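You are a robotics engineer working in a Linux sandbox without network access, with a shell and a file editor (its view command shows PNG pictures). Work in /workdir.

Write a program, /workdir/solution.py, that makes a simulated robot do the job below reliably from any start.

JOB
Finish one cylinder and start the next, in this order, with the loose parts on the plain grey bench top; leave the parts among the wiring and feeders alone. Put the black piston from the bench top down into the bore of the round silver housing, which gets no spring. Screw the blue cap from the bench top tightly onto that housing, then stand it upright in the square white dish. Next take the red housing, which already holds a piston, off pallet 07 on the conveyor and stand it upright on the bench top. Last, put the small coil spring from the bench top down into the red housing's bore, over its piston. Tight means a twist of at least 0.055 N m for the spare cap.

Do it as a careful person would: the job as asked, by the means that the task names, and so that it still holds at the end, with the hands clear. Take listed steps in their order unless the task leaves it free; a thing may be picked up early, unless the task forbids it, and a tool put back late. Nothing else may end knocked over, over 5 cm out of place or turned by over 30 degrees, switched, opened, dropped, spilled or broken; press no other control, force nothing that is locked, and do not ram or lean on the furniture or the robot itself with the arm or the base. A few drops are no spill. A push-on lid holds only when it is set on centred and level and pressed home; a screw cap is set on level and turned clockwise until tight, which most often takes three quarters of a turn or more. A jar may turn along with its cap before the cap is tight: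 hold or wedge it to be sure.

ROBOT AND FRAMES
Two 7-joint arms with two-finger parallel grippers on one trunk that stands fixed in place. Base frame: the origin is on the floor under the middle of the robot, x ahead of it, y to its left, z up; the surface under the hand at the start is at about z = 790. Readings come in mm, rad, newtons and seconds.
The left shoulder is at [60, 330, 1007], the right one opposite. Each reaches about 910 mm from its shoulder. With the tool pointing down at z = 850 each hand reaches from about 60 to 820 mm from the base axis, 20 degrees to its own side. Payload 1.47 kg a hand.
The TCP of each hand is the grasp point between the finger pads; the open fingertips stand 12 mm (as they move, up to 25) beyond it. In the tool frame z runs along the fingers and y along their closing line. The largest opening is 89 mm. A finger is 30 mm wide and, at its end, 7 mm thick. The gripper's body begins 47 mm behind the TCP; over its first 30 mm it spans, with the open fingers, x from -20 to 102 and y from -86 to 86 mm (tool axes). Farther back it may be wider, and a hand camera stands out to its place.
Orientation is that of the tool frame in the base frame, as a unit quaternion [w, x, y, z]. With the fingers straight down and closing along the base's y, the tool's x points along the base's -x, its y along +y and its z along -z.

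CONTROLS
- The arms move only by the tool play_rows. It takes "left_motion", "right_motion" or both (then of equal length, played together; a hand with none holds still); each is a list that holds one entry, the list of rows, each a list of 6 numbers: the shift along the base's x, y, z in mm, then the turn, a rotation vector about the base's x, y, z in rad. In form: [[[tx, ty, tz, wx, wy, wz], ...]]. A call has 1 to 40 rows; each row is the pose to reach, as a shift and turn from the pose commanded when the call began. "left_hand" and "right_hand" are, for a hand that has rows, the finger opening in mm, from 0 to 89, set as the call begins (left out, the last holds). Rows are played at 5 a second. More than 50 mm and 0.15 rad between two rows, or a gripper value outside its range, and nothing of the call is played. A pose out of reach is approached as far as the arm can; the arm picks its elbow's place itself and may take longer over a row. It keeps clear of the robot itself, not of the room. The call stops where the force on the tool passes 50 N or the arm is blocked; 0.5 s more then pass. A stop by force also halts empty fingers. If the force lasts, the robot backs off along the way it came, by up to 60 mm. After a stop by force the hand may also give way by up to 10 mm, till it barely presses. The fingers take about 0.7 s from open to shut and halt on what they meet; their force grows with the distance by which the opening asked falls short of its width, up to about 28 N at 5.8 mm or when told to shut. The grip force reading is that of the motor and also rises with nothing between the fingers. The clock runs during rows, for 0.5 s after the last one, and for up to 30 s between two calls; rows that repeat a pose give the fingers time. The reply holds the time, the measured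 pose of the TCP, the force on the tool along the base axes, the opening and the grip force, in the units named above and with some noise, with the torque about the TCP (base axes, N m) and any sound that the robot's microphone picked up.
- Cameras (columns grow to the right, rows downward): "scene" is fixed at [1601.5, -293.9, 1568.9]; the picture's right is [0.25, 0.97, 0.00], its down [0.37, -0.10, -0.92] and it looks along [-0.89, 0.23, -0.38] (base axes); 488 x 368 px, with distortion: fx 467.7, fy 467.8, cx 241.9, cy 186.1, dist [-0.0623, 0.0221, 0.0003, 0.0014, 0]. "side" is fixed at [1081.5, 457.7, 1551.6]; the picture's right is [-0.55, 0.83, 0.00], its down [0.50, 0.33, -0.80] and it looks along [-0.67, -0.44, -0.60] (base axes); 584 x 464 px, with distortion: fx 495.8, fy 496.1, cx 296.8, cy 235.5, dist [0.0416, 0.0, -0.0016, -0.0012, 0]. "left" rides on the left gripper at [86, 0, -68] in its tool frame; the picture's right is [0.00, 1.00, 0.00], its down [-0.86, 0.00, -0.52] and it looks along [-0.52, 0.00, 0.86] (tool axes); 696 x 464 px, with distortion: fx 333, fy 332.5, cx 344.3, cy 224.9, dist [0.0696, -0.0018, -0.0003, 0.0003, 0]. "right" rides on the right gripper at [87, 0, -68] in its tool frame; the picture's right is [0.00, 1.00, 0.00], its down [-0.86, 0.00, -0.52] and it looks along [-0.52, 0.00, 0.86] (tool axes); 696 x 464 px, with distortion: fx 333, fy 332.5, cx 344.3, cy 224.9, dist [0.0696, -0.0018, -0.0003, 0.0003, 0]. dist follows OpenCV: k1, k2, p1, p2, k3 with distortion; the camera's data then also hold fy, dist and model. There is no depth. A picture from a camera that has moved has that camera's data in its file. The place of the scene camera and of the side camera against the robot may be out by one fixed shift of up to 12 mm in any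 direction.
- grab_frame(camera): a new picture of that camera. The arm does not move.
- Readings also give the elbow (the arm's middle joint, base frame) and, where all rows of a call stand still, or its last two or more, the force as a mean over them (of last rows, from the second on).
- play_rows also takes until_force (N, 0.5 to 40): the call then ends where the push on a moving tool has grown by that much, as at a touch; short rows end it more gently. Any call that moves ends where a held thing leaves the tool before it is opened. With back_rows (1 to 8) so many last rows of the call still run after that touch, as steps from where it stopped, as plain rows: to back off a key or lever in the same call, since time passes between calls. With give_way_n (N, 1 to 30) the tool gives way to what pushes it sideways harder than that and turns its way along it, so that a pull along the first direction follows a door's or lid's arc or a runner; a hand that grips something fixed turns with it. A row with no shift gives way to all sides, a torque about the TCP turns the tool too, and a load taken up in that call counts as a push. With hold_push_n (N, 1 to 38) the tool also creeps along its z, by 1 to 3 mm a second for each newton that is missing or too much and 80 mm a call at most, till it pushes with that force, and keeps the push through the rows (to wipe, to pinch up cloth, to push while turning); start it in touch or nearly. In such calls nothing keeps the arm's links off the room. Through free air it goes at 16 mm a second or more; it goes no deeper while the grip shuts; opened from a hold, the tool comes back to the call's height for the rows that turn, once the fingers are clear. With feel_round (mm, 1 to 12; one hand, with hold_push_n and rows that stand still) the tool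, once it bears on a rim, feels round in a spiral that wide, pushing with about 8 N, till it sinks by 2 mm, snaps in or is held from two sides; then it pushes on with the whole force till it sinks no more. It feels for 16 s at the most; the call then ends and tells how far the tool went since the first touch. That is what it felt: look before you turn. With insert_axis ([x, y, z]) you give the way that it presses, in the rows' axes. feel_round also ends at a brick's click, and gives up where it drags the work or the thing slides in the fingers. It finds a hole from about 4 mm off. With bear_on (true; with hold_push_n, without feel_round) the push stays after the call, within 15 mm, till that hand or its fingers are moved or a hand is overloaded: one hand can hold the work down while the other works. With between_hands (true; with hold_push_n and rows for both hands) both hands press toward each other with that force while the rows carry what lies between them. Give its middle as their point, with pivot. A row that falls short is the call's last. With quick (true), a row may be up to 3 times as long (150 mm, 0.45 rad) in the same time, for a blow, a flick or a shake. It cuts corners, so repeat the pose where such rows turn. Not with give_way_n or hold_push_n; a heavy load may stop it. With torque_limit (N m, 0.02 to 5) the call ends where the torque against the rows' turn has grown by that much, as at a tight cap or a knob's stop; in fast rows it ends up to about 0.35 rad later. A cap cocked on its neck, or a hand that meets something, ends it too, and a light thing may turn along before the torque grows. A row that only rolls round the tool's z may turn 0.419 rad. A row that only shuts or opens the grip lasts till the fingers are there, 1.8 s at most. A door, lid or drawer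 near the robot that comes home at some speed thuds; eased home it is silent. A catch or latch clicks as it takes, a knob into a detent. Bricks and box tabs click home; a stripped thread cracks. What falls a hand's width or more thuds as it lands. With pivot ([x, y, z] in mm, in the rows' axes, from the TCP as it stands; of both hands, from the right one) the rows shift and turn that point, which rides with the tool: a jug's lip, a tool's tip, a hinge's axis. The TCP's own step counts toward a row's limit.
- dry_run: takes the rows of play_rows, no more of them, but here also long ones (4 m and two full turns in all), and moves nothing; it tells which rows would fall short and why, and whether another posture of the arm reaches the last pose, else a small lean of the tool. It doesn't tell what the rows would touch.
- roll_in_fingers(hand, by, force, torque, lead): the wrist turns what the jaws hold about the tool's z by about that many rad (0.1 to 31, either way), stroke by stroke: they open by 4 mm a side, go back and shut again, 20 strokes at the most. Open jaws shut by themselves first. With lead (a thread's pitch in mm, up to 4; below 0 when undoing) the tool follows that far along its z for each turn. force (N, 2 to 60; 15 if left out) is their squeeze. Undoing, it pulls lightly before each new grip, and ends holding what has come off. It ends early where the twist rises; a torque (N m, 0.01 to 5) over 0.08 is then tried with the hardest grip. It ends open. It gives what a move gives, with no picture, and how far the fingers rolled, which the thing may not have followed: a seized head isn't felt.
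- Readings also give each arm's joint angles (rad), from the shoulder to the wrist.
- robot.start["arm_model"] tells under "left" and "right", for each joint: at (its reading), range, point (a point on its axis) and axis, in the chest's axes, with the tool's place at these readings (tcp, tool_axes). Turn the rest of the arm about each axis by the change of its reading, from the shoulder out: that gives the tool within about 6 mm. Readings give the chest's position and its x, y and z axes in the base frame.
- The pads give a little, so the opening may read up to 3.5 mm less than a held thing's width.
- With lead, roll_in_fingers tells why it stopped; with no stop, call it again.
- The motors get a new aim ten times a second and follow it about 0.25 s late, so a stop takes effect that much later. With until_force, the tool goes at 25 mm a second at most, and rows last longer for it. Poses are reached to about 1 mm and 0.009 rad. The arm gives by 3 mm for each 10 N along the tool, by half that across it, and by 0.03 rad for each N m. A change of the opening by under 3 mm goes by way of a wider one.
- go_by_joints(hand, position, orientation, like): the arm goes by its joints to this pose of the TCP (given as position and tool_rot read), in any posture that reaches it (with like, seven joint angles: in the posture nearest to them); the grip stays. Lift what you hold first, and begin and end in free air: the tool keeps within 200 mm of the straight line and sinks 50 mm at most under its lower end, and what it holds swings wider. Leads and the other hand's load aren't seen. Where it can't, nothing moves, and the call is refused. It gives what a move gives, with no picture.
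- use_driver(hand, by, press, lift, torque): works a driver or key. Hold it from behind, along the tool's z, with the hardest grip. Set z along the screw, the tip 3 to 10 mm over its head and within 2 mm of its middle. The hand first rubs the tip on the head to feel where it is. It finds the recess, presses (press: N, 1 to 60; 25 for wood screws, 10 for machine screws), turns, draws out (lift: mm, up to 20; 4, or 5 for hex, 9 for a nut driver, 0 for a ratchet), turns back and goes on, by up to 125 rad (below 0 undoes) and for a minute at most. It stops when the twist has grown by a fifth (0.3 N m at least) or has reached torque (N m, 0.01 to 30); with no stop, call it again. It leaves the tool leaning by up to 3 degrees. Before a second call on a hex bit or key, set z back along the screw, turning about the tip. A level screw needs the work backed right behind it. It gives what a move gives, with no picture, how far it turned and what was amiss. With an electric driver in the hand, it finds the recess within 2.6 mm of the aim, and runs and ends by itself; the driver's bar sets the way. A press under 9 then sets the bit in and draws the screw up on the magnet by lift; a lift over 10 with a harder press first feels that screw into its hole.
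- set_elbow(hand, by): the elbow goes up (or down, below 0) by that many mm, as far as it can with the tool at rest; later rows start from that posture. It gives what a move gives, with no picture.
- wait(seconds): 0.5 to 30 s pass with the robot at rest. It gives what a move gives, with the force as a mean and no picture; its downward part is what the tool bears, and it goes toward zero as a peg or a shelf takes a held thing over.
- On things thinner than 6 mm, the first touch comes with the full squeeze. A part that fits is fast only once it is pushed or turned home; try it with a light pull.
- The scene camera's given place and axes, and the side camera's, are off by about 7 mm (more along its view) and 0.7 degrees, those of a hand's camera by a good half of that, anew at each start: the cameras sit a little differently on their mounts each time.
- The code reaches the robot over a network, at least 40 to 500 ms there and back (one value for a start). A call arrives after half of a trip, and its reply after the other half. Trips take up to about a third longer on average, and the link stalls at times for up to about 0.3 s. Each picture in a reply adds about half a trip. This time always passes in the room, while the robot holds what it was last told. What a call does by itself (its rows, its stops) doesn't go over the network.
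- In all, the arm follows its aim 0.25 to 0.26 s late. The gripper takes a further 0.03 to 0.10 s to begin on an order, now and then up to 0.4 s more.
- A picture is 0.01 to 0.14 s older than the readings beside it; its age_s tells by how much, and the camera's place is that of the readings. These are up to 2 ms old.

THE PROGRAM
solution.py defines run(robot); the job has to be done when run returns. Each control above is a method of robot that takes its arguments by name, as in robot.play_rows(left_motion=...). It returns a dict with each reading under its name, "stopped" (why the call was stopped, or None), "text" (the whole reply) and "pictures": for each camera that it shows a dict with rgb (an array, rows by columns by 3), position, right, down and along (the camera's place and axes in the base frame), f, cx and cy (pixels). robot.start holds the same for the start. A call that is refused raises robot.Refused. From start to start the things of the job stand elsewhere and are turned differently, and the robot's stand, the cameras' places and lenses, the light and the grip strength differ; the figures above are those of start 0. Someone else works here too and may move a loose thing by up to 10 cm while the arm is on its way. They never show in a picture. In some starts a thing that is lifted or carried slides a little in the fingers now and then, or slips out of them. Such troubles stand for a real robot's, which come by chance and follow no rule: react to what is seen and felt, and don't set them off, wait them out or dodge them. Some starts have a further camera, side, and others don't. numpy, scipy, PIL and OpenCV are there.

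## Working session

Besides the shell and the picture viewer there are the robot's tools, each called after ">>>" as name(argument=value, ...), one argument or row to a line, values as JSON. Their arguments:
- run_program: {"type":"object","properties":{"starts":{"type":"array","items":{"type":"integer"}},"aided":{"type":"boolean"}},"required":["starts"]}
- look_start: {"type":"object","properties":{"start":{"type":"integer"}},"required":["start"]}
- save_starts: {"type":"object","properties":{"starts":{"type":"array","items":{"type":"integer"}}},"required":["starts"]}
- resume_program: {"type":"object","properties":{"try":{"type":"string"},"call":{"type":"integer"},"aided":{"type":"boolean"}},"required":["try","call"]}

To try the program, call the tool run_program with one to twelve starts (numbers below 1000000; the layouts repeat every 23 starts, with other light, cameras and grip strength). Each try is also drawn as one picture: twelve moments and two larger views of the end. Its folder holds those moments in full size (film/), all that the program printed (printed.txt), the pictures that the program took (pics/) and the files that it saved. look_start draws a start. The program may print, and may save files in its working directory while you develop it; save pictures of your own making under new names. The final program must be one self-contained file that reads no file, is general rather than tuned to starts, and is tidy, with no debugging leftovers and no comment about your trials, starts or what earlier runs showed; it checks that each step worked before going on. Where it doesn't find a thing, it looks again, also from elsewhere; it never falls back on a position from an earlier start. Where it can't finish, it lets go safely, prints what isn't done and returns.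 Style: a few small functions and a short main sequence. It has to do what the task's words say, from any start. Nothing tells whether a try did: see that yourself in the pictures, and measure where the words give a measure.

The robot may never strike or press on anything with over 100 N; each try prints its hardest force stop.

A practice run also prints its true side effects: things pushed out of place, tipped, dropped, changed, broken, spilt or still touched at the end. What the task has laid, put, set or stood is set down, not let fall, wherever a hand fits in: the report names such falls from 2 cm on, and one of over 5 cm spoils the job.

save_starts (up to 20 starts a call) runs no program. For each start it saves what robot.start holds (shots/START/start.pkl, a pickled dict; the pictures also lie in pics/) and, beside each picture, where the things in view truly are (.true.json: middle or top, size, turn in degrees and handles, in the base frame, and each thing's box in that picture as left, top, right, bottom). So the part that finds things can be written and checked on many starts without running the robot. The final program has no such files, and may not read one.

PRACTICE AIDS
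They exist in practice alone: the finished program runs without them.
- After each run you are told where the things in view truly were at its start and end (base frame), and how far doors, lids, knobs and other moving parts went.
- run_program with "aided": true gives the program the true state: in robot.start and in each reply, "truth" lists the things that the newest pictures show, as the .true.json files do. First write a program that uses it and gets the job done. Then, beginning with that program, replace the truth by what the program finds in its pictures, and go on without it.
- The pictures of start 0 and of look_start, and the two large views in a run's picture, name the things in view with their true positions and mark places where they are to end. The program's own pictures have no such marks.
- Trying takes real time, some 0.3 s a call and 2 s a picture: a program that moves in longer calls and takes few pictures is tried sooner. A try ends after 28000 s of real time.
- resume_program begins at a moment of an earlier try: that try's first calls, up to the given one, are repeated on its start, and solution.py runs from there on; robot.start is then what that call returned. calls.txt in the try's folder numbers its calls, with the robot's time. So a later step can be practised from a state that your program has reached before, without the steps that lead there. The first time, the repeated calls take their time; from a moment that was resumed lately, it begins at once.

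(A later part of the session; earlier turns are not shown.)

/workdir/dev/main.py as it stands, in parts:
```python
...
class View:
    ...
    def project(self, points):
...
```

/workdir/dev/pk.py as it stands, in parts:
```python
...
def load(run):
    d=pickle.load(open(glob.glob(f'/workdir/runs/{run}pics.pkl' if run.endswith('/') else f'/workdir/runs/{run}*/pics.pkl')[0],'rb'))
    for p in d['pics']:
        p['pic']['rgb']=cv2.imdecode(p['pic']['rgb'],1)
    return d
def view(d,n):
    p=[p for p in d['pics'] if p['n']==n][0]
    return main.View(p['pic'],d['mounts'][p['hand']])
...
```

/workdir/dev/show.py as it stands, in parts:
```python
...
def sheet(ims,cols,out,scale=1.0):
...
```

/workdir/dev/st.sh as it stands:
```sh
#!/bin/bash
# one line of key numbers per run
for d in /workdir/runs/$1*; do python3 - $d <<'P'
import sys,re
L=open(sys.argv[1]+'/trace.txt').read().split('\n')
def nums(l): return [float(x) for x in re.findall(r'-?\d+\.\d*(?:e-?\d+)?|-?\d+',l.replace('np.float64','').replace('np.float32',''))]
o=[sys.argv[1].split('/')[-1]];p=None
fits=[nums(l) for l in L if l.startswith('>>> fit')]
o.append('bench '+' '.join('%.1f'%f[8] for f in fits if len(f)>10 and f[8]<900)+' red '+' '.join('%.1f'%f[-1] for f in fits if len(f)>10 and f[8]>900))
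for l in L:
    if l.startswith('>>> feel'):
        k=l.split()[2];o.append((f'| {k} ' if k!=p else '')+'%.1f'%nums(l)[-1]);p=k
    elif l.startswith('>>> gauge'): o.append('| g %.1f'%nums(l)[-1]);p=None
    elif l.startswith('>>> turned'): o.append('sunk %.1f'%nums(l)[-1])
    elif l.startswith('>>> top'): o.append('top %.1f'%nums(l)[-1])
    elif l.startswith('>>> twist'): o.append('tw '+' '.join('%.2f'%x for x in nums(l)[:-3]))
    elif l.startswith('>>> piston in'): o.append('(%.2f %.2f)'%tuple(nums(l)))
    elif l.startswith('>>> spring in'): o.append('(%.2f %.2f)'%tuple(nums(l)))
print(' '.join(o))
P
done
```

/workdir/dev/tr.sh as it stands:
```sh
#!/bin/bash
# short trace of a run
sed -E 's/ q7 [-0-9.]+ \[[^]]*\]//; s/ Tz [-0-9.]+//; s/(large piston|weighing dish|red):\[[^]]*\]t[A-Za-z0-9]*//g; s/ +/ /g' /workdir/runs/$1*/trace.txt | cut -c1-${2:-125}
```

>>> run_program(
  starts=[323,324,325,326,327,328,329,330,331,332,333,334],
)

```text
start 323: the program ran to its end; ended at 333 s after 201 calls; force stops 0; side effects: none; picture: runs/052_start323/film.png
truly, at the start (base frame, mm): large piston middle [462.0, 229.0, 802.0], turned 8.0 degrees; housing silver top [585.0, 139.0, 793.0], turned -46.0 degrees; large-bore housing middle [585.0, 139.0, 802.0], turned -124.0 degrees; weighing dish top [606.0, -42.0, 793.0], turned -167.0 degrees; large-bore housing middle [792.0, 413.0, 973.0], turned -100.0 degrees; assembly bench top top [480.0, -350.0, 790.0], turned -90.0 degrees; coil spring middle [556.0, 269.0, 798.0], turned -44.0 degrees; housing red top [792.0, 413.0, 964.0], turned -90.0 degrees; small piston middle [465.0, -70.0, 802.0], turned -90.0 degrees; spare cap middle [450.0, 30.0, 794.0], turned -90.0 degrees
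truly, at the end (base frame, mm): large piston middle [606.0, -42.0, 808.0], turned 64.0 degrees; housing silver top [607.0, -42.0, 796.0], turned 6.0 degrees; large-bore housing middle [607.0, -42.0, 805.0], turned -72.0 degrees; weighing dish top [606.0, -42.0, 793.0], turned -167.0 degrees; large-bore housing middle [450.0, 79.0, 802.0], turned -139.0 degrees; assembly bench top top [480.0, -350.0, 790.0], turned -90.0 degrees; coil spring middle [450.0, 79.0, 805.0], turned -66.0 degrees; housing red top [450.0, 79.0, 793.0], turned -129.0 degrees; near limit switch middle [650.0, 448.0, 939.0], slid to -0.0 (shut 0.0, open 4.0)
truly, parts that move: near limit switch slides from 0 (shut) to 4 (open) mm: -0 at the start, -0 to -0 on the way, -0 at the end; gauge plunger slides from 0 (shut) to 55 (open) mm: -0 at the start, -0 to -0 on the way, -0 at the end; spring slide slides from 0 (shut) to 80 (open) mm: 0 at the start, 0 to 0 on the way, 0 at the end; conveyor clamp knob turns from 0 (shut) to 180 (open) degrees: 0 at the start, 0 to 0 on the way, 0 at the end; clamp link slides from -5 (shut) to 5 (open) mm: 0 at the start, 0 to 0 on the way, 0 at the end; plate clamp knob turns from 0 (shut) to 180 (open) degrees: 0 at the start, 0 to 0 on the way, 0 at the end

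start 324: the program ran to its end; ended at 365 s after 217 calls; force stops 0; side effects: none; picture: runs/052_start324/film.png
truly, at the start (base frame, mm): large piston middle [306.0, 52.0, 802.0], turned -51.0 degrees; housing silver top [517.0, 85.0, 793.0], turned -172.0 degrees; large-bore housing middle [517.0, 85.0, 802.0], turned 110.0 degrees; weighing dish top [365.0, -178.0, 793.0], turned 30.0 degrees; large-bore housing middle [742.0, 363.0, 973.0], turned -100.0 degrees; assembly bench top top [430.0, -400.0, 790.0], turned -90.0 degrees; coil spring middle [447.0, -34.0, 798.0], turned -142.0 degrees; housing red top [742.0, 363.0, 964.0], turned -90.0 degrees; weighing dish middle [365.0, -178.0, 795.0], turned 30.0 degrees; near limit switch middle [600.0, 398.0, 939.0], slid to -0.0 (shut 0.0, open 4.0); small piston middle [460.0, -197.0, 802.0], turned -90.0 degrees; spare cap middle [400.0, -20.0, 794.0], turned -90.0 degrees
truly, at the end (base frame, mm): large piston middle [364.0, -179.0, 808.0], turned 5.0 degrees; housing silver top [364.0, -179.0, 796.0], turned -134.0 degrees; large-bore housing middle [364.0, -179.0, 805.0], turned 148.0 degrees; weighing dish top [365.0, -178.0, 793.0], turned 30.0 degrees; large-bore housing middle [451.0, 79.0, 802.0], turned -136.0 degrees; assembly bench top top [430.0, -400.0, 790.0], turned -90.0 degrees; coil spring middle [451.0, 81.0, 805.0], turned -137.0 degrees; housing red top [451.0, 79.0, 793.0], turned -126.0 degrees; near limit switch middle [600.0, 398.0, 939.0], slid to -0.0 (shut 0.0, open 4.0); spare cap middle [364.0, -179.0, 818.0], turned -28.0 degrees; weighing dish middle [365.0, -178.0, 795.0], turned 30.0 degrees; small piston middle [460.0, -197.0, 802.0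], turned -90.0 degrees
truly, parts that move: near limit switch slides from 0 (shut) to 4 (open) mm: -0 at the start, -0 to -0 on the way, -0 at the end; gauge plunger slides from 0 (shut) to 55 (open) mm: -0 at the start, -0 to -0 on the way, -0 at the end; spring slide slides from 0 (shut) to 80 (open) mm: 0 at the start, 0 to 0 on the way, 0 at the end; conveyor clamp knob turns from 0 (shut) to 180 (open) degrees: 0 at the start, 0 to 0 on the way, 0 at the end; clamp link slides from -5 (shut) to 5 (open) mm: 0 at the start, 0 to 0 on the way, 0 at the end; plate clamp knob turns from 0 (shut) to 180 (open) degrees: 0 at the start, 0 to 0 on the way, 0 at the end

start 325: the program ran to its end; ended at 384 s after 211 calls; force stops 0; side effects: none; picture: runs/052_start325/film.png
truly, at the start (base frame, mm): large piston middle [429.0, 152.0, 802.0], turned 16.0 degrees; housing silver top [611.0, -22.0, 793.0], turned 31.0 degrees; large-bore housing middle [611.0, -22.0, 802.0], turned -47.0 degrees; weighing dish top [465.0, -343.0, 793.0], turned -77.0 degrees; large-bore housing middle [792.0, 363.0, 973.0], turned -100.0 degrees; assembly bench top top [480.0, -400.0, 790.0], turned -90.0 degrees; coil spring middle [337.0, -57.0, 798.0], turned -123.0 degrees; housing red top [792.0, 363.0, 964.0], turned -90.0 degrees; small piston middle [510.0, -241.0, 802.0], turned -90.0 degrees; spare cap middle [450.0, -20.0, 794.0], turned -90.0 degrees; weighing dish middle [465.0, -343.0, 795.0], turned -77.0 degrees
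truly, at the end (base frame, mm): large piston middle [465.0, -342.0, 808.0], turned 82.0 degrees; housing silver top [465.0, -342.0, 796.0], turned 122.0 degrees; large-bore housing middle [465.0, -342.0, 805.0], turned 44.0 degrees; weighing dish top [465.0, -343.0, 793.0], turned -77.0 degrees; large-bore housing middle [451.0, 80.0, 802.0], turned -137.0 degrees; assembly bench top top [480.0, -400.0, 790.0], turned -90.0 degrees; coil spring middle [451.0, 81.0, 805.0], turned -110.0 degrees; housing red top [451.0, 80.0, 793.0], turned -127.0 degrees; spare cap middle [465.0, -342.0, 818.0], turned -98.0 degrees; weighing dish middle [465.0, -343.0, 795.0], turned -77.0 degrees; near limit switch middle [650.0, 398.0, 939.0], slid to -0.0 (shut 0.0, open 4.0); small piston middle [510.0, -241.0, 802.0], turned -90.0 degrees
truly, parts that move: near limit switch slides from 0 (shut) to 4 (open) mm: -0 at the start, -0 to -0 on the way, -0 at the end; gauge plunger slides from 0 (shut) to 55 (open) mm: -0 at the start, -0 to -0 on the way, -0 at the end; spring slide slides from 0 (shut) to 80 (open) mm: 0 at the start, 0 to 0 on the way, 0 at the end; conveyor clamp knob turns from 0 (shut) to 180 (open) degrees: 0 at the start, 0 to 0 on the way, 0 at the end; clamp link slides from -5 (shut) to 5 (open) mm: 0 at the start, 0 to 0 on the way, 0 at the end
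insert_spring: the fingers missed the spring

start 326: the program ran to its end; ended at 348 s after 234 calls; force stops 0; side effects: none; picture: runs/052_start326/film.png
truly, at the start (base frame, mm): large piston middle [238.0, 186.0, 802.0], turned 43.0 degrees; housing silver top [309.0, 120.0, 793.0], turned -72.0 degrees; large-bore housing middle [309.0, 120.0, 802.0], turned -150.0 degrees; weighing dish top [228.0, -92.0, 793.0], turned -31.0 degrees; large-bore housing middle [692.0, 413.0, 973.0], turned -100.0 degrees; assembly bench top top [380.0, -350.0, 790.0], turned -90.0 degrees; coil spring middle [396.0, 77.0, 798.0], turned -93.0 degrees; housing red top [692.0, 413.0, 964.0], turned -90.0 degrees; small piston middle [345.0, -70.0, 802.0], turned -90.0 degrees; spare cap middle [350.0, 30.0, 794.0], turned -90.0 degrees; near limit switch middle [550.0, 448.0, 939.0], slid to -0.0 (shut 0.0, open 4.0); weighing dish middle [228.0, -92.0, 795.0], turned -31.0 degrees
truly, at the end (base frame, mm): large piston middle [228.0, -93.0, 808.0], turned -120.0 degrees; housing silver top [228.0, -93.0, 796.0], turned 140.0 degrees; large-bore housing middle [228.0, -93.0, 805.0], turned 62.0 degrees; weighing dish top [228.0, -92.0, 793.0], turned -31.0 degrees; large-bore housing middle [479.0, 127.0, 802.0], turned -133.0 degrees; assembly bench top top [380.0, -350.0, 790.0], turned -90.0 degrees; coil spring middle [478.0, 127.0, 805.0], turned -85.0 degrees; housing red top [479.0, 127.0, 793.0], turned -123.0 degrees; near limit switch middle [550.0, 448.0, 939.0], slid to -0.0 (shut 0.0, open 4.0); gauge plunger middle [660.0, -500.0, 952.0], slid to -0.0 (shut 0.0, open 55.0)
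truly, parts that move: near limit switch slides from 0 (shut) to 4 (open) mm: -0 at the start, -0 to -0 on the way, -0 at the end; gauge plunger slides from 0 (shut) to 55 (open) mm: -0 at the start, -0 to -0 on the way, -0 at the end; spring slide slides from 0 (shut) to 80 (open) mm: 0 at the start, 0 to 0 on the way, 0 at the end; conveyor clamp knob turns from 0 (shut) to 180 (open) degrees: 0 at the start, 0 to 0 on the way, 0 at the end; clamp link slides from -5 (shut) to 5 (open) mm: 0 at the start, 0 to 0 on the way, 0 at the end; plate clamp knob turns from 0 (shut) to 180 (open) degrees: 0 at the start, 0 to 0 on the way, 0 at the end

start 327: the program ran to its end; ended at 350 s after 217 calls; force stops 0; side effects: none; picture: runs/052_start327/film.png
truly, at the start (base frame, mm): large piston middle [508.0, -149.0, 802.0], turned -99.0 degrees; housing silver top [365.0, 1.0, 793.0], turned -94.0 degrees; large-bore housing middle [365.0, 1.0, 802.0], turned -172.0 degrees; weighing dish top [581.0, -25.0, 793.0], turned 60.0 degrees; large-bore housing middle [792.0, 363.0, 973.0], turned -100.0 degrees; assembly bench top top [480.0, -400.0, 790.0], turned -90.0 degrees; coil spring middle [450.0, -169.0, 798.0], turned -111.0 degrees; housing red top [792.0, 363.0, 964.0], turned -90.0 degrees; small piston middle [510.0, -251.0, 802.0], turned -90.0 degrees; spare cap middle [450.0, -20.0, 794.0], turned -90.0 degrees
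truly, at the end (base frame, mm): large piston middle [582.0, -25.0, 808.0], turned 58.0 degrees; housing silver top [582.0, -25.0, 796.0], turned 56.0 degrees; large-bore housing middle [582.0, -25.0, 805.0], turned -22.0 degrees; weighing dish top [581.0, -25.0, 793.0], turned 60.0 degrees; large-bore housing middle [451.0, 79.0, 802.0], turned -135.0 degrees; assembly bench top top [480.0, -400.0, 790.0], turned -90.0 degrees; coil spring middle [452.0, 78.0, 805.0], turned -88.0 degrees; housing red top [451.0, 79.0, 793.0], turned -125.0 degrees; small piston middle [510.0, -251.0, 802.0], turned -90.0 degrees
truly, parts that move: gauge plunger slides from 0 (shut) to 55 (open) mm: -0 at the start, -0 to -0 on the way, -0 at the end; spring slide slides from 0 (shut) to 80 (open) mm: 0 at the start, 0 to 0 on the way, 0 at the end; conveyor clamp knob turns from 0 (shut) to 180 (open) degrees: 0 at the start, 0 to 0 on the way, 0 at the end; clamp link slides from -5 (shut) to 5 (open) mm: 0 at the start, 0 to 0 on the way, 0 at the end; plate clamp knob turns from 0 (shut) to 180 (open) degrees: 0 at the start, 0 to 0 on the way, 0 at the end; near limit switch slides from 0 (shut) to 4 (open) mm: -0 at the start, -0 to -0 on the way, -0 at the end

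start 328: the program ran to its end; ended at 351 s after 219 calls; force stops 0; side effects: none; picture: runs/052_start328/film.png
truly, at the start (base frame, mm): large piston middle [397.0, -269.0, 802.0], turned 46.0 degrees; housing silver top [478.0, 199.0, 793.0], turned 10.0 degrees; large-bore housing middle [478.0, 199.0, 802.0], turned -68.0 degrees; weighing dish top [448.0, -142.0, 793.0], turned -84.0 degrees; large-bore housing middle [742.0, 363.0, 973.0], turned -100.0 degrees; assembly bench top top [430.0, -400.0, 790.0], turned -90.0 degrees; coil spring middle [572.0, 117.0, 798.0], turned -125.0 degrees; housing red top [742.0, 363.0, 964.0], turned -90.0 degrees; weighing dish middle [448.0, -142.0, 795.0], turned -84.0 degrees; spare cap middle [400.0, -20.0, 794.0], turned -90.0 degrees; small piston middle [460.0, -236.0, 802.0], turned -90.0 degrees; near limit switch middle [600.0, 398.0, 939.0], slid to -0.0 (shut 0.0, open 4.0)
truly, at the end (base frame, mm): large piston middle [449.0, -144.0, 808.0], turned -97.0 degrees; housing silver top [450.0, -143.0, 796.0], turned -171.0 degrees; large-bore housing middle [450.0, -143.0, 805.0], turned 111.0 degrees; weighing dish top [448.0, -142.0, 793.0], turned -84.0 degrees; large-bore housing middle [449.0, 82.0, 802.0], turned -136.0 degrees; assembly bench top top [430.0, -400.0, 790.0], turned -90.0 degrees; coil spring middle [450.0, 83.0, 805.0], turned -137.0 degrees; housing red top [449.0, 82.0, 793.0], turned -126.0 degrees; near limit switch middle [600.0, 398.0, 939.0], slid to -0.0 (shut 0.0, open 4.0); small piston middle [460.0, -236.0, 802.0], turned -90.0 degrees
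truly, parts that move: near limit switch slides from 0 (shut) to 4 (open) mm: -0 at the start, -0 to -0 on the way, -0 at the end; gauge plunger slides from 0 (shut) to 55 (open) mm: -0 at the start, -0 to -0 on the way, -0 at the end; spring slide slides from 0 (shut) to 80 (open) mm: 0 at the start, 0 to 0 on the way, 0 at the end; conveyor clamp knob turns from 0 (shut) to 180 (open) degrees: 0 at the start, 0 to 0 on the way, 0 at the end; clamp link slides from -5 (shut) to 5 (open) mm: 0 at the start, 0 to 0 on the way, 0 at the end; plate clamp knob turns from 0 (shut) to 180 (open) degrees: 0 at the start, 0 to 0 on the way, 0 at the end

start 329: the program ran to its end; ended at 500 s after 249 calls; force stops 0; side effects: none; picture: runs/052_start329/film.png
truly, at the start (base frame, mm): large piston middle [361.0, -119.0, 802.0], turned -20.0 degrees; housing silver top [532.0, 188.0, 793.0], turned -16.0 degrees; large-bore housing middle [532.0, 188.0, 802.0], turned -94.0 degrees; weighing dish top [540.0, -240.0, 793.0], turned -104.0 degrees; large-bore housing middle [742.0, 413.0, 973.0], turned -100.0 degrees; assembly bench top top [430.0, -350.0, 790.0], turned -90.0 degrees; coil spring middle [441.0, 118.0, 798.0], turned 81.0 degrees; housing red top [742.0, 413.0, 964.0], turned -90.0 degrees
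truly, at the end (base frame, mm): large piston middle [541.0, -240.0, 808.0], turned -142.0 degrees; housing silver top [541.0, -240.0, 796.0], turned 178.0 degrees; large-bore housing middle [541.0, -240.0, 805.0], turned 100.0 degrees; weighing dish top [540.0, -240.0, 793.0], turned -104.0 degrees; large-bore housing middle [371.0, 73.0, 802.0], turned -144.0 degrees; assembly bench top top [430.0, -350.0, 790.0], turned -90.0 degrees; coil spring middle [371.0, 73.0, 805.0], turned 62.0 degrees; housing red top [371.0, 73.0, 793.0], turned -134.0 degrees; near limit switch middle [600.0, 448.0, 939.0], slid to -0.0 (shut 0.0, open 4.0); spare cap middle [541.0, -240.0, 818.0], turned 150.0 degrees
truly, parts that move: near limit switch slides from 0 (shut) to 4 (open) mm: -0 at the start, -0 to -0 on the way, -0 at the end; gauge plunger slides from 0 (shut) to 55 (open) mm: -0 at the start, -0 to -0 on the way, -0 at the end; spring slide slides from 0 (shut) to 80 (open) mm: 0 at the start, 0 to 0 on the way, 0 at the end; conveyor clamp knob turns from 0 (shut) to 180 (open) degrees: 0 at the start, 0 to 0 on the way, 0 at the end; clamp link slides from -5 (shut) to 5 (open) mm: 0 at the start, 0 to 0 on the way, 0 at the end; plate clamp knob turns from 0 (shut) to 180 (open) degrees: 0 at the start, 0 to 0 on the way, 0 at the end
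screw_cap_on: the cap slipped out of the fingers
screw_cap_on: the cap had landed badly
insert_spring: the spring slipped out of the fingers

start 330: the program ran to its end; ended at 325 s after 200 calls; force stops 0; side effects: none; picture: runs/052_start330/film.png
truly, at the start (base frame, mm): large piston middle [249.0, 62.0, 802.0], turned -63.0 degrees; housing silver top [297.0, -184.0, 793.0], turned 68.0 degrees; large-bore housing middle [297.0, -184.0, 802.0], turned -10.0 degrees; weighing dish top [564.0, -354.0, 793.0], turned -103.0 degrees; large-bore housing middle [742.0, 313.0, 973.0], turned -100.0 degrees; assembly bench top top [430.0, -450.0, 790.0], turned -90.0 degrees; coil spring middle [302.0, -131.0, 798.0], turned 94.0 degrees; housing red top [742.0, 313.0, 964.0], turned -90.0 degrees; spare cap middle [400.0, -70.0, 794.0], turned -90.0 degrees; small piston middle [460.0, -247.0, 802.0], turned -90.0 degrees
truly, at the end (base frame, mm): large piston middle [563.0, -354.0, 808.0], turned 171.0 degrees; housing silver top [564.0, -354.0, 796.0], turned -78.0 degrees; large-bore housing middle [564.0, -354.0, 805.0], turned -156.0 degrees; weighing dish top [564.0, -354.0, 793.0], turned -103.0 degrees; large-bore housing middle [451.0, 79.0, 802.0], turned -131.0 degrees; assembly bench top top [430.0, -450.0, 790.0], turned -90.0 degrees; coil spring middle [450.0, 79.0, 805.0], turned 126.0 degrees; housing red top [451.0, 79.0, 793.0], turned -121.0 degrees; small piston middle [460.0, -247.0, 802.0], turned -90.0 degrees; spare cap middle [564.0, -354.0, 818.0], turned 92.0 degrees
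truly, parts that move: gauge plunger slides from 0 (shut) to 55 (open) mm: -0 at the start, -0 to -0 on the way, -0 at the end; spring slide slides from 0 (shut) to 80 (open) mm: 0 at the start, 0 to 0 on the way, 0 at the end; belt switch turns from -45 (shut) to 45 (open) degrees: 0 at the start, 0 to 0 on the way, 0 at the end; main switch turns from 0 (shut) to 90 (open) degrees: 90 at the start, 90 to 90 on the way, 90 at the end; conveyor clamp knob turns from 0 (shut) to 180 (open) degrees: 0 at the start, 0 to 0 on the way, 0 at the end; clamp link slides from -5 (shut) to 5 (open) mm: 0 at the start, 0 to 0 on the way, 0 at the end; plate clamp knob turns from 0 (shut) to 180 (open) degrees: 0 at the start, 0 to 0 on the way, 0 at the end; near limit switch slides from 0 (shut) to 4 (open) mm: -0 at the start, -0 to -0 on the way, -0 at the end

start 331: the program ran to its end; ended at 343 s after 204 calls; force stops 0; side effects: none; picture: runs/052_start331/film.png
truly, at the start (base frame, mm): large piston middle [330.0, -188.0, 802.0], turned 145.0 degrees; housing silver top [551.0, 74.0, 793.0], turned -90.0 degrees; large-bore housing middle [551.0, 74.0, 802.0], turned -168.0 degrees; weighing dish top [358.0, -93.0, 793.0], turned -105.0 degrees; large-bore housing middle [792.0, 413.0, 973.0], turned -100.0 degrees; assembly bench top top [480.0, -350.0, 790.0], turned -90.0 degrees; coil spring middle [603.0, 24.0, 798.0], turned 8.0 degrees; housing red top [792.0, 413.0, 964.0], turned -90.0 degrees; weighing dish middle [358.0, -93.0, 795.0], turned -105.0 degrees; small piston middle [510.0, -187.0, 802.0], turned -90.0 degrees; spare cap middle [450.0, 30.0, 794.0], turned -90.0 degrees
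truly, at the end (base frame, mm): large piston middle [358.0, -93.0, 808.0], turned -80.0 degrees; housing silver top [358.0, -93.0, 796.0], turned 3.0 degrees; large-bore housing middle [358.0, -93.0, 805.0], turned -75.0 degrees; weighing dish top [358.0, -93.0, 793.0], turned -105.0 degrees; large-bore housing middle [451.0, 80.0, 802.0], turned -139.0 degrees; assembly bench top top [480.0, -350.0, 790.0], turned -90.0 degrees; coil spring middle [450.0, 80.0, 805.0], turned 1.0 degrees; housing red top [451.0, 80.0, 793.0], turned -129.0 degrees; near limit switch middle [650.0, 448.0, 939.0], slid to -0.0 (shut 0.0, open 4.0)
truly, parts that move: near limit switch slides from 0 (shut) to 4 (open) mm: -0 at the start, -0 to -0 on the way, -0 at the end; gauge plunger slides from 0 (shut) to 55 (open) mm: -0 at the start, -0 to -0 on the way, -0 at the end; conveyor clamp knob turns from 0 (shut) to 180 (open) degrees: 0 at the start, 0 to 0 on the way, 0 at the end; clamp link slides from -5 (shut) to 5 (open) mm: 0 at the start, 0 to 0 on the way, 0 at the end; plate clamp knob turns from 0 (shut) to 180 (open) degrees: 0 at the start, 0 to 0 on the way, 0 at the end; spring slide slides from 0 (shut) to 80 (open) mm: 0 at the start, 0 to 0 on the way, 0 at the end

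start 332: the program ran to its end; ended at 1067 s after 599 calls; force stops 0; side effects: housing red was dropped, not set down; picture: runs/052_start332/film.png
truly, at the start (base frame, mm): large piston middle [384.0, 154.0, 802.0], turned 65.0 degrees; housing silver top [448.0, 42.0, 793.0], turned -169.0 degrees; large-bore housing middle [448.0, 42.0, 802.0], turned 113.0 degrees; weighing dish top [566.0, 81.0, 793.0], turned 10.0 degrees; large-bore housing middle [742.0, 363.0, 973.0], turned -100.0 degrees; assembly bench top top [430.0, -400.0, 790.0], turned -90.0 degrees; coil spring middle [454.0, 188.0, 798.0], turned -41.0 degrees; housing red top [742.0, 363.0, 964.0], turned -90.0 degrees; near limit switch middle [600.0, 398.0, 939.0], slid to -0.0 (shut 0.0, open 4.0); spare cap middle [400.0, -20.0, 794.0], turned -90.0 degrees; small piston middle [460.0, -37.0, 802.0], turned -90.0 degrees
truly, at the end (base frame, mm): large piston middle [566.0, 80.0, 808.0], turned 136.0 degrees; housing silver top [567.0, 80.0, 796.0], turned -36.0 degrees; large-bore housing middle [567.0, 80.0, 805.0], turned -114.0 degrees; weighing dish top [566.0, 81.0, 793.0], turned 10.0 degrees; large-bore housing middle [705.0, 344.0, 19.0], turned -142.0 degrees; assembly bench top top [430.0, -400.0, 790.0], turned -90.0 degrees; coil spring middle [454.0, 188.0, 798.0], turned -41.0 degrees; housing red top [702.0, 344.0, 10.0], turned -132.0 degrees; near limit switch middle [600.0, 398.0, 939.0], slid to -0.0 (shut 0.0, open 4.0)
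truly, parts that move: near limit switch slides from 0 (shut) to 4 (open) mm: -0 at the start, -0 to -0 on the way, -0 at the end; gauge plunger slides from 0 (shut) to 55 (open) mm: -0 at the start, -0 to -0 on the way, -0 at the end; spring slide slides from 0 (shut) to 80 (open) mm: 0 at the start, 0 to 0 on the way, 0 at the end; clamp link slides from -5 (shut) to 5 (open) mm: 0 at the start, 0 to 0 on the way, 0 at the end; conveyor clamp knob turns from 0 (shut) to 180 (open) degrees: 0 at the start, 0 to 0 on the way, 0 at the end
fetch_red_housing: the red housing slipped out of the fingers
fetch_red_housing: the red housing cannot be found
fetch_red_housing: the red housing cannot be found
fetch_red_housing: the red housing cannot be found
fetch_red_housing: the red housing cannot be found
fetch_red_housing: the red housing cannot be found
fetch_red_housing: the red housing cannot be found
fetch_red_housing: the red housing cannot be found
fetch_red_housing: the red housing cannot be found
fetch_red_housing: the red housing cannot be found
Not done: fetch_red_housing, insert_spring

start 333: the program ran to its end; ended at 327 s after 185 calls; force stops 0; side effects: none; picture: runs/052_start333/film.png
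truly, at the start (base frame, mm): large piston middle [248.0, 246.0, 802.0], turned 140.0 degrees; housing silver top [572.0, -51.0, 793.0], turned 155.0 degrees; large-bore housing middle [572.0, -51.0, 802.0], turned 77.0 degrees; weighing dish top [480.0, 212.0, 793.0], turned -65.0 degrees; large-bore housing middle [742.0, 413.0, 973.0], turned -100.0 degrees; assembly bench top top [430.0, -350.0, 790.0], turned -90.0 degrees; coil spring middle [274.0, -20.0, 798.0], turned 60.0 degrees; housing red top [742.0, 413.0, 964.0], turned -90.0 degrees; small piston middle [408.0, -70.0, 802.0], turned -90.0 degrees; spare cap middle [400.0, 30.0, 794.0], turned -90.0 degrees
truly, at the end (base frame, mm): large piston middle [480.0, 213.0, 808.0], turned 166.0 degrees; housing silver top [479.0, 213.0, 796.0], turned -64.0 degrees; large-bore housing middle [479.0, 213.0, 805.0], turned -142.0 degrees; weighing dish top [480.0, 212.0, 793.0], turned -65.0 degrees; large-bore housing middle [421.0, 80.0, 802.0], turned -142.0 degrees; assembly bench top top [430.0, -350.0, 790.0], turned -90.0 degrees; coil spring middle [420.0, 80.0, 805.0], turned 88.0 degrees; housing red top [421.0, 80.0, 793.0], turned -132.0 degrees; spare cap middle [479.0, 213.0, 818.0], turned -72.0 degrees
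truly, parts that move: gauge plunger slides from 0 (shut) to 55 (open) mm: -0 at the start, -0 to -0 on the way, -0 at the end; spring slide slides from 0 (shut) to 80 (open) mm: 0 at the start, 0 to 0 on the way, 0 at the end; conveyor clamp knob turns from 0 (shut) to 180 (open) degrees: 0 at the start, 0 to 0 on the way, 0 at the end; clamp link slides from -5 (shut) to 5 (open) mm: 0 at the start, 0 to 0 on the way, 0 at the end; plate clamp knob turns from 0 (shut) to 180 (open) degrees: 0 at the start, 0 to 0 on the way, 0 at the end; near limit switch slides from 0 (shut) to 4 (open) mm: -0 at the start, -0 to -0 on the way, -0 at the end

start 334: the program ran to its end; ended at 401 s after 196 calls; force stops 0; side effects: none; picture: runs/052_start334/film.png
truly, at the start (base frame, mm): large piston middle [263.0, 165.0, 802.0], turned 44.0 degrees; housing silver top [373.0, 167.0, 793.0], turned 84.0 degrees; large-bore housing middle [373.0, 167.0, 802.0], turned 6.0 degrees; weighing dish top [341.0, -146.0, 793.0], turned 160.0 degrees; large-bore housing middle [692.0, 363.0, 973.0], turned -100.0 degrees; assembly bench top top [380.0, -400.0, 790.0], turned -90.0 degrees; coil spring middle [264.0, 26.0, 798.0], turned -83.0 degrees; housing red top [692.0, 363.0, 964.0], turned -90.0 degrees; weighing dish middle [341.0, -146.0, 795.0], turned 160.0 degrees; spare cap middle [350.0, -20.0, 794.0], turned -90.0 degrees; small piston middle [410.0, -232.0, 802.0], turned -90.0 degrees
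truly, at the end (base frame, mm): large piston middle [341.0, -146.0, 808.0], turned -121.0 degrees; housing silver top [341.0, -146.0, 796.0], turned -68.0 degrees; large-bore housing middle [341.0, -146.0, 805.0], turned -146.0 degrees; weighing dish top [341.0, -146.0, 793.0], turned 160.0 degrees; large-bore housing middle [452.0, 92.0, 802.0], turned -134.0 degrees; assembly bench top top [380.0, -400.0, 790.0], turned -90.0 degrees; coil spring middle [451.0, 92.0, 805.0], turned -60.0 degrees; housing red top [452.0, 92.0, 793.0], turned -124.0 degrees; small piston middle [410.0, -232.0, 802.0], turned -90.0 degrees; spare cap middle [341.0, -146.0, 818.0], turned 10.0 degrees; weighing dish middle [341.0, -146.0, 795.0], turned 160.0 degrees
truly, parts that move: gauge plunger slides from 0 (shut) to 55 (open) mm: -0 at the start, -0 to -0 on the way, -0 at the end; spring slide slides from 0 (shut) to 80 (open) mm: 0 at the start, 0 to 0 on the way, 0 at the end; conveyor clamp knob turns from 0 (shut) to 180 (open) degrees: 0 at the start, 0 to 0 on the way, 0 at the end; clamp link slides from -5 (shut) to 5 (open) mm: 0 at the start, 0 to 0 on the way, 0 at the end; plate clamp knob turns from 0 (shut) to 180 (open) degrees: 0 at the start, 0 to 0 on the way, 0 at the end; near limit switch slides from 0 (shut) to 4 (open) mm: -0 at the start, -0 to -0 on the way, -0 at the end
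```

```bash
cd /workdir; dev/tr.sh 052_start332 200 | grep -n -B25 -A8 "red housing slipped" | cut -c1-220; dev/st.sh 052; grep -c "hardest press" runs/052*/trace.txt
```

```text
177-139 PIC 31 left 
178->>> identify dish 0.77 [566.08 81.56 0. ] None
179- match dish 0.99 [566.08 81.56 790.12] err 
180-140 241.2 l [449.1 78.5 980.5] F [-0.6 -0.1 0.7] g 51.6 
181-141 PIC 32 left 
182-142 243.4 l [ 448.3 81.3 1050.4] F [0.2 0.2 0.1] g 51.6 
183-143 244.8 l [ 421.3 100.3 1148.9] F [ 1.1 -0.3 -1. ] g 88.6 {'left_hand': 89.0} 
184-144 247.3 l [ 517.8 169.4 1150.2] F [-1.1 0.5 -0.2] g 88.6 
185-145 PIC 33 left 
186-146 249.6 l [ 480.6 330.6 1149.1] F [-0.8 -0.8 -0.3] g 88.6 
187-147 PIC 34 left 
188->>> fit [-1.64 5.17 -0.28] [0.13 0.02 0.34] [742.79 363.43 962.63 2.05] 1.1031191330852148
189-148 253.5 l [ 480.1 330.2 1150.4] F [-0.6 0.2 -0.1] g 88.6 
190-149 256.7 l [ 478.7 330.3 1150.5] F [-0.1 -0.1 0.1] g 88.6 
191-150 258.7 l [ 684.1 365.6 1048.5] F [0.4 0.5 0.4] g 88.6 
192-151 PIC 35 left 
193->>> fit [-1.64 5.17 -0.28] [0.13 0.02 0.34] [741.58 363.54 963.35 1.63] 1.1922860577990444
194-152 260.7 l [ 729.3 363.9 1047.9] F [-0.8 0.2 0.2] g 55.9 {'left_hand': 56.0} 
195-153 261.9 l [ 730. 365.5 1018.2] F [ 0.7 -1.1 -0.7] g 55.9 
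196-154 262.9 l [ 731.2 364.4 1019.3] F [1. 0.4 0.3] g 55.9 
197-155 266.7 l [731.4 363.6 997.7] F [0. 0.6 0.1] g 55.9 {'until_force': 5} 
198-156 267.7 l [731.5 363.6 998. ] F [0.1 0. 0.5] g 55.9 
199-157 269.6 l [732.1 364. 998.3] F [-0.1 -0.9 2.2] g 39.6 {'left_hand': 0.0} 
200-158 271.0 l [ 731.5 364. 1041.7] F [ 1.3 0.1 -0.9] g 39.6 
201-159 273.6 l [ 649.7 285.1 1043.3] F [1.2 0.5 0.8] g 0.0 stopped in row 10 (left hand): the held thing left the tool; the commanded pose is now the measured one heard: thud, thud stopped in row 10 (lef
202:>>> fetch_red_housing: the red housing slipped out of the fingers
203-160 275.2 l [ 649.7 284.7 1042. ] F [-0.2 -0.1 -0.3] g 11.9 {'left_hand': 12.0} 
204-161 277.7 l [441.5 159.6 960.3] F [1.4 0.2 1.1] g 11.9 
205-162 PIC 36 left 
206-163 280.0 l [ 440.1 160.6 1031.3] F [-0.1 0. 0.4] g 11.9 
207-164 281.8 l [ 419.2 101.1 1150.5] F [0.3 1.1 0.4] g 89.0 {'left_hand': 89.0} 
208-165 284.6 l [ 520.9 167.9 1148.8] F [-0.6 0. -0.3] g 89.0 
209-166 PIC 37 left 
210-167 287.1 l [ 481. 328.5 1149.2] F [0. 0.1 0.2] g 89.0 
052_start323 bench 788.3 790.0 788.1 790.0 red 1.0 1.1 (0.48 0.95) | piston -13.9 (0.17 0.93) | g 0.0 | cap -3.3 sunk 3.8 top 0.6 tw 0.10 0.11 0.12 0.02 0.06 0.14 0.12 (0.91 0.62) | spring -8.9 (0.88 -0.09)
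052_start324 bench 789.0 789.9 789.2 790.0 red 1.0 1.2 (0.57 0.96) | piston -12.6 (0.18 0.96) | g -0.1 | cap -3.1 sunk 3.9 top 0.2 tw 0.12 0.11 0.14 0.04 0.17 0.13 (0.88 0.58) | spring -8.7 (0.74 -0.20)
052_start325 bench 789.2 790.0 788.7 790.1 red 1.2 1.4 (0.44 0.95) | piston -14.1 (0.16 0.95) | g 0.3 | cap -3.6 sunk 4.4 top 0.3 tw 0.12 0.08 0.08 0.11 0.10 (0.88 0.55) (0.90 0.55) | spring -9.8 (0.78 -0.22)
052_start326 bench 788.8 789.9 788.3 790.0 red 1.0 1.3 (0.61 0.95) | piston -1.2 -0.9 -1.0 -13.7 (0.16 0.94) | g -0.2 | cap -0.9 -0.5 -1.1 -3.5 sunk 4.5 top 0.2 tw 0.09 0.08 0.12 0.10 0.14 (0.90 0.49) | spring -10.5 (0.80 -0.24)
052_start327 bench 789.0 789.9 788.7 790.1 red 1.0 1.0 (0.67 0.96) | piston -1.0 -1.0 -13.0 (0.17 0.95) | g -0.2 | cap -0.1 -2.9 sunk 3.9 top 0.3 tw 0.10 0.05 0.10 0.18 0.18 (0.91 0.67) | spring -0.1 -0.1 0.0 -9.7 (0.88 -0.02)
052_start328 bench 789.2 790.0 788.0 789.8 red 1.0 1.1 (0.53 0.93) | piston -12.6 (0.16 0.88) | g -0.3 | cap -0.0 -0.2 -0.1 -3.3 sunk 4.1 top 0.4 tw 0.10 0.11 0.15 0.21 0.12 (0.89 0.52) | spring -9.0 (0.75 -0.20)
052_start329 bench 789.4 790.2 788.8 790.1 red 1.1 1.2 (0.40 0.96) | piston -12.8 (0.16 0.95) | g 0.2 | cap -1.2 -1.0 -3.2 sunk 4.0 top 0.1 tw 0.14 0.08 0.19 0.11 0.10 (0.91 0.61) (0.84 -0.18)
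052_start330 bench 789.0 790.0 788.6 790.0 red 1.0 1.0 (0.64 0.96) | piston -14.0 (0.17 0.92) | g 0.0 | cap -0.5 -3.5 sunk 4.4 top 0.2 tw 0.10 0.09 0.08 0.12 0.13 (0.90 0.64) | spring -9.3 (0.81 -0.24)
052_start331 bench 788.7 790.1 789.1 790.1 red 1.0 1.0 (0.53 0.89) | piston -14.8 (0.16 0.95) | g -0.0 | cap -0.2 -3.5 sunk 4.1 top 0.3 tw 0.10 0.06 0.15 0.12 0.14 (0.93 0.61) | spring -10.1 (0.84 -0.15)
052_start332 bench 789.1 790.1 788.8 790.1 red 1.1 1.2 (0.64 0.92) | piston -14.0 (0.15 0.95) | g 0.0 | cap -3.3 sunk 3.8 top 0.1 tw 0.12 0.10 0.12 0.12 0.10
052_start333 bench 789.1 790.0 788.9 790.0 red 1.0 1.1 (0.36 0.96) | piston -13.4 (0.15 0.93) | g -0.1 | cap -2.6 sunk 4.3 top 0.4 tw 0.13 0.14 0.12 0.14 0.13 (0.91 0.60) | spring -9.5 (0.84 -0.11)
052_start334 bench 789.2 789.8 788.8 790.0 red 0.9 1.0 (0.60 0.97) | piston -13.9 (0.17 0.92) | g -0.0 | cap -0.3 -3.3 sunk 4.0 top 0.3 tw 0.13 0.17 0.15 0.11 0.09 (0.91 0.60) | spring -8.6 (0.88 -0.16)
runs/052_start323/trace.txt:0
runs/052_start324/trace.txt:0
runs/052_start325/trace.txt:0
runs/052_start326/trace.txt:0
runs/052_start327/trace.txt:0
runs/052_start328/trace.txt:0
runs/052_start329/trace.txt:0
runs/052_start330/trace.txt:0
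runs/052_start331/trace.txt:0
runs/052_start332/trace.txt:0
runs/052_start333/trace.txt:0
runs/052_start334/trace.txt:0
```

View /workdir/runs/052_start332/film.png

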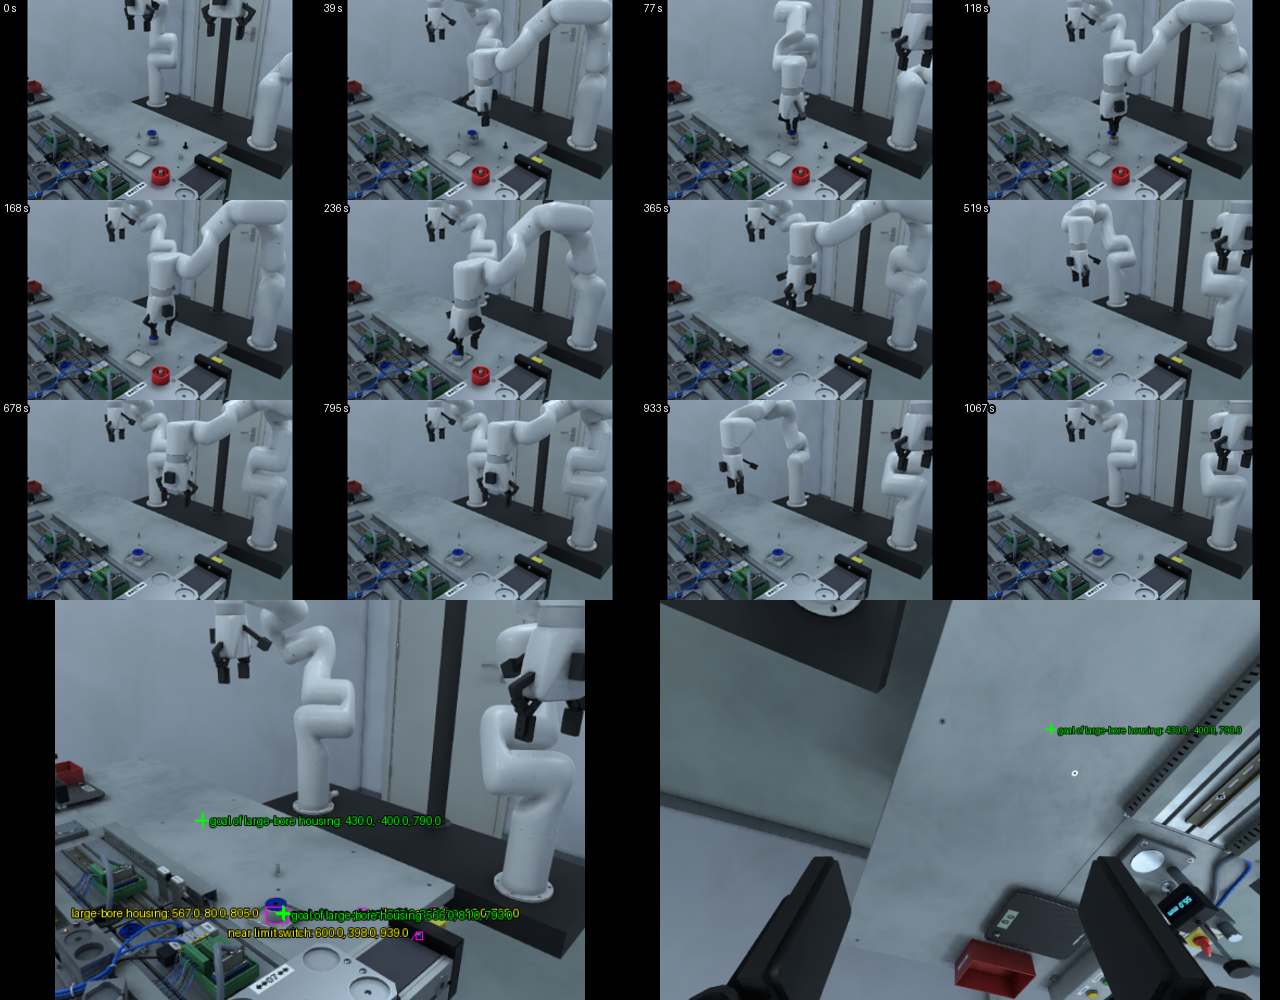

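```bash
cd /workdir; cat dev/pk.py; cat dev/show.py | head -30; grep -l "red housing slipped" runs/*/printed.txt runs/*/trace.txt 2>/dev/null; ls runs/052_start332/ runs/052_start332/pics | head -60
```

```text
import pickle,cv2,sys,glob,numpy as np
sys.path.insert(0,'/workdir/dev')
import main
from show import sheet
np.set_printoptions(precision=2,suppress=True,linewidth=200)
def load(run):
    d=pickle.load(open(glob.glob(f'/workdir/runs/{run}pics.pkl' if run.endswith('/') else f'/workdir/runs/{run}*/pics.pkl')[0],'rb'))
    for p in d['pics']:
        p['pic']['rgb']=cv2.imdecode(p['pic']['rgb'],1)
    return d
def view(d,n):
    p=[p for p in d['pics'] if p['n']==n][0]
    return main.View(p['pic'],d['mounts'][p['hand']])
if __name__=='__main__':
    d=load(sys.argv[1]);sheet([view(d,int(n)).picture['rgb'] for n in sys.argv[2:]],2,'/workdir/v/a.png')
import pickle,sys,cv2,numpy as np
def sheet(ims,cols,out,scale=1.0):
    ims=[cv2.resize(i,None,fx=scale,fy=scale,interpolation=cv2.INTER_CUBIC if scale>1 else cv2.INTER_AREA) if scale!=1 else i for i in ims]
    ims=[np.dstack([i]*3) if i.ndim==2 else i for i in ims]
    h=max(i.shape[0] for i in ims);w=max(i.shape[1] for i in ims)
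    rows=(len(ims)+cols-1)//cols
    M=np.zeros((rows*h,cols*w,3),np.uint8)
    for k,i in enumerate(ims): M[k//cols*h:k//cols*h+i.shape[0],k%cols*w:k%cols*w+i.shape[1]]=np.clip(i,0,255)
    cv2.imwrite(out,M[...,::-1])
runs/024_start16/printed.txt
runs/047_start309/printed.txt
runs/049_start318/printed.txt
runs/052_start332/printed.txt
runs/024_start16/trace.txt
runs/047_start309/trace.txt
runs/049_start318/trace.txt
runs/052_start332/trace.txt
runs/052_start332/:
calls.txt
film
film.png
pics
pics.pkl
printed.txt
solution.py
trace.txt

runs/052_start332/pics:
000_left.json
000_left.png
000_right.json
000_right.png
000_scene.json
000_scene.png
000_side.json
000_side.png
004_right.json
004_right.png
006_right.json
006_right.png
008_right.json
008_right.png
012_left.json
012_left.png
014_left.json
014_left.png
017_left.json
017_left.png
020_left.json
020_left.png
022_left.json
022_left.png
025_left.json
025_left.png
027_left.json
027_left.png
030_left.json
030_left.png
032_left.json
032_left.png
041_right.json
041_right.png
044_right.json
044_right.png
046_right.json
046_right.png
049_right.json
049_right.png
051_right.json
051_right.png
054_right.json
054_right.png
066_left.json
066_left.png
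069_left.json
069_left.png
082_left.json
```

```bash
cd /workdir; python - <<'P'
import sys; sys.path.insert(0,'dev')
import pk,main,numpy as np,cv2
from show import sheet
d=pk.load('052_start332')
ims=[]
for n in (145,147,151):
    v=pk.view(d,n); im=v.picture['rgb'].copy()
    # route over the bench level and at the pallet level
    for z,c in ((790,(0,255,0)),(963,(255,255,0))):
        P=np.linspace([742,363,z],[450,80,z],12)
        u,w=v.project(P)
        for a,b in zip(u,w): cv2.circle(im,(int(a),int(b)),3,c,-1)
    ims.append(im)
ims.append(cv2.imread('runs/052_start332/pics/000_scene.png')[...,::-1])
sheet(ims,2,'v/a.png')
P
for r in 024_start16 047_start309 049_start318; do echo $r; dev/tr.sh $r 150 | grep -B4 -A3 "red housing slipped" | cut -c1-150; done
```

```text
024_start16
157 247.3 l [ 730.6 412.9 1000.9] F [-0.5 -0.3 0.3] g 55.9 q7 -0.173 {'until_force': 5} 
158 248.1 l [ 730.5 412.9 1001. ] F [ 0.3 -0.1 0.2] g 55.9 q7 -0.173 
159 249.7 l [ 730.5 412.9 1001.2] F [-0.3 1.4 0.5] g 40.0 q7 -0.173 {'left_hand': 0.0} 
160 251.7 l [ 730.7 413.6 1044.9] F [-0.4 0.6 -0.2] g 0.1 q7 -0.162 stopped in row 3 (left hand): the held thing left the tool; the commanded pose is 
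>>> fetch_red_housing: the red housing slipped out of the fingers
161 255.4 l [ 421.7 99.8 1148.7] F [-1.1 -0.8 -0.1] g 88.9 q7 0.682 {'left_hand': 89.0} 
162 260.1 l [ 521.2 170.4 1149.6] F [-0.3 0.2 0.3] g 88.9 q7 -1.981 
163 PIC 35 left 
047_start309
174 278.8 l [731.3 363.9 996.9] F [ 0.1 -0.2 0.1] g 56.2 {'until_force': 5} 
175 279.6 l [731.4 363.8 996.9] F [-0.5 0.1 -0.2] g 56.2 
176 281.9 l [731.4 363.8 996.9] F [-0.4 1.2 0.4] g 39.3 {'left_hand': 0.0} 
177 283.9 l [ 731.2 363.5 1040.7] F [0.1 0.2 0.2] g 0.0 stopped in row 3 (left hand): the held thing left the tool; the commanded pose is now the meas
>>> fetch_red_housing: the red housing slipped out of the fingers
178 285.3 l [ 731.2 363.5 1040.6] F [0.4 0.6 0.6] g 11.8 {'left_hand': 12.0} 
179 286.4 l [ 730.5 362.2 1068.8] F [ 0.5 -0.2 0.7] g 11.8 
180 289.3 l [ 417.4 100.4 1147.6] F [ 0.3 -0.1 -0.2] g 88.7 {'left_hand': 89.0} 
049_start318
146 231.0 l [731.5 363.7 996.4] F [-0.3 1. -0.8] g 56.2 
147 232.7 l [731.5 363.7 996.5] F [-0.3 -0.7 0.2] g 39.5 {'left_hand': 0.0} 
148 234.6 l [ 731.1 362.5 1040.1] F [ 0.2 -0.2 0. ] g 39.5 
149 240.2 l [ 452.8 135.4 1039.7] F [-1.5 -0.8 -0.2] g 0.2 stopped in row 26 (left hand): the held thing left the tool; the commanded pose is now the 
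>>> fetch_red_housing: the red housing slipped out of the fingers
150 241.6 l [ 455. 137. 1040.3] F [0.9 0.4 0.9] g 12.0 {'left_hand': 12.2} 
151 242.8 l [ 454.6 137. 1070.4] F [-0.9 0.2 -0.6] g 12.0 
152 244.7 l [ 423.8 102.5 1149.4] F [ 0.4 -0.3 0.3] g 88.6 {'left_hand': 89.0} 
```

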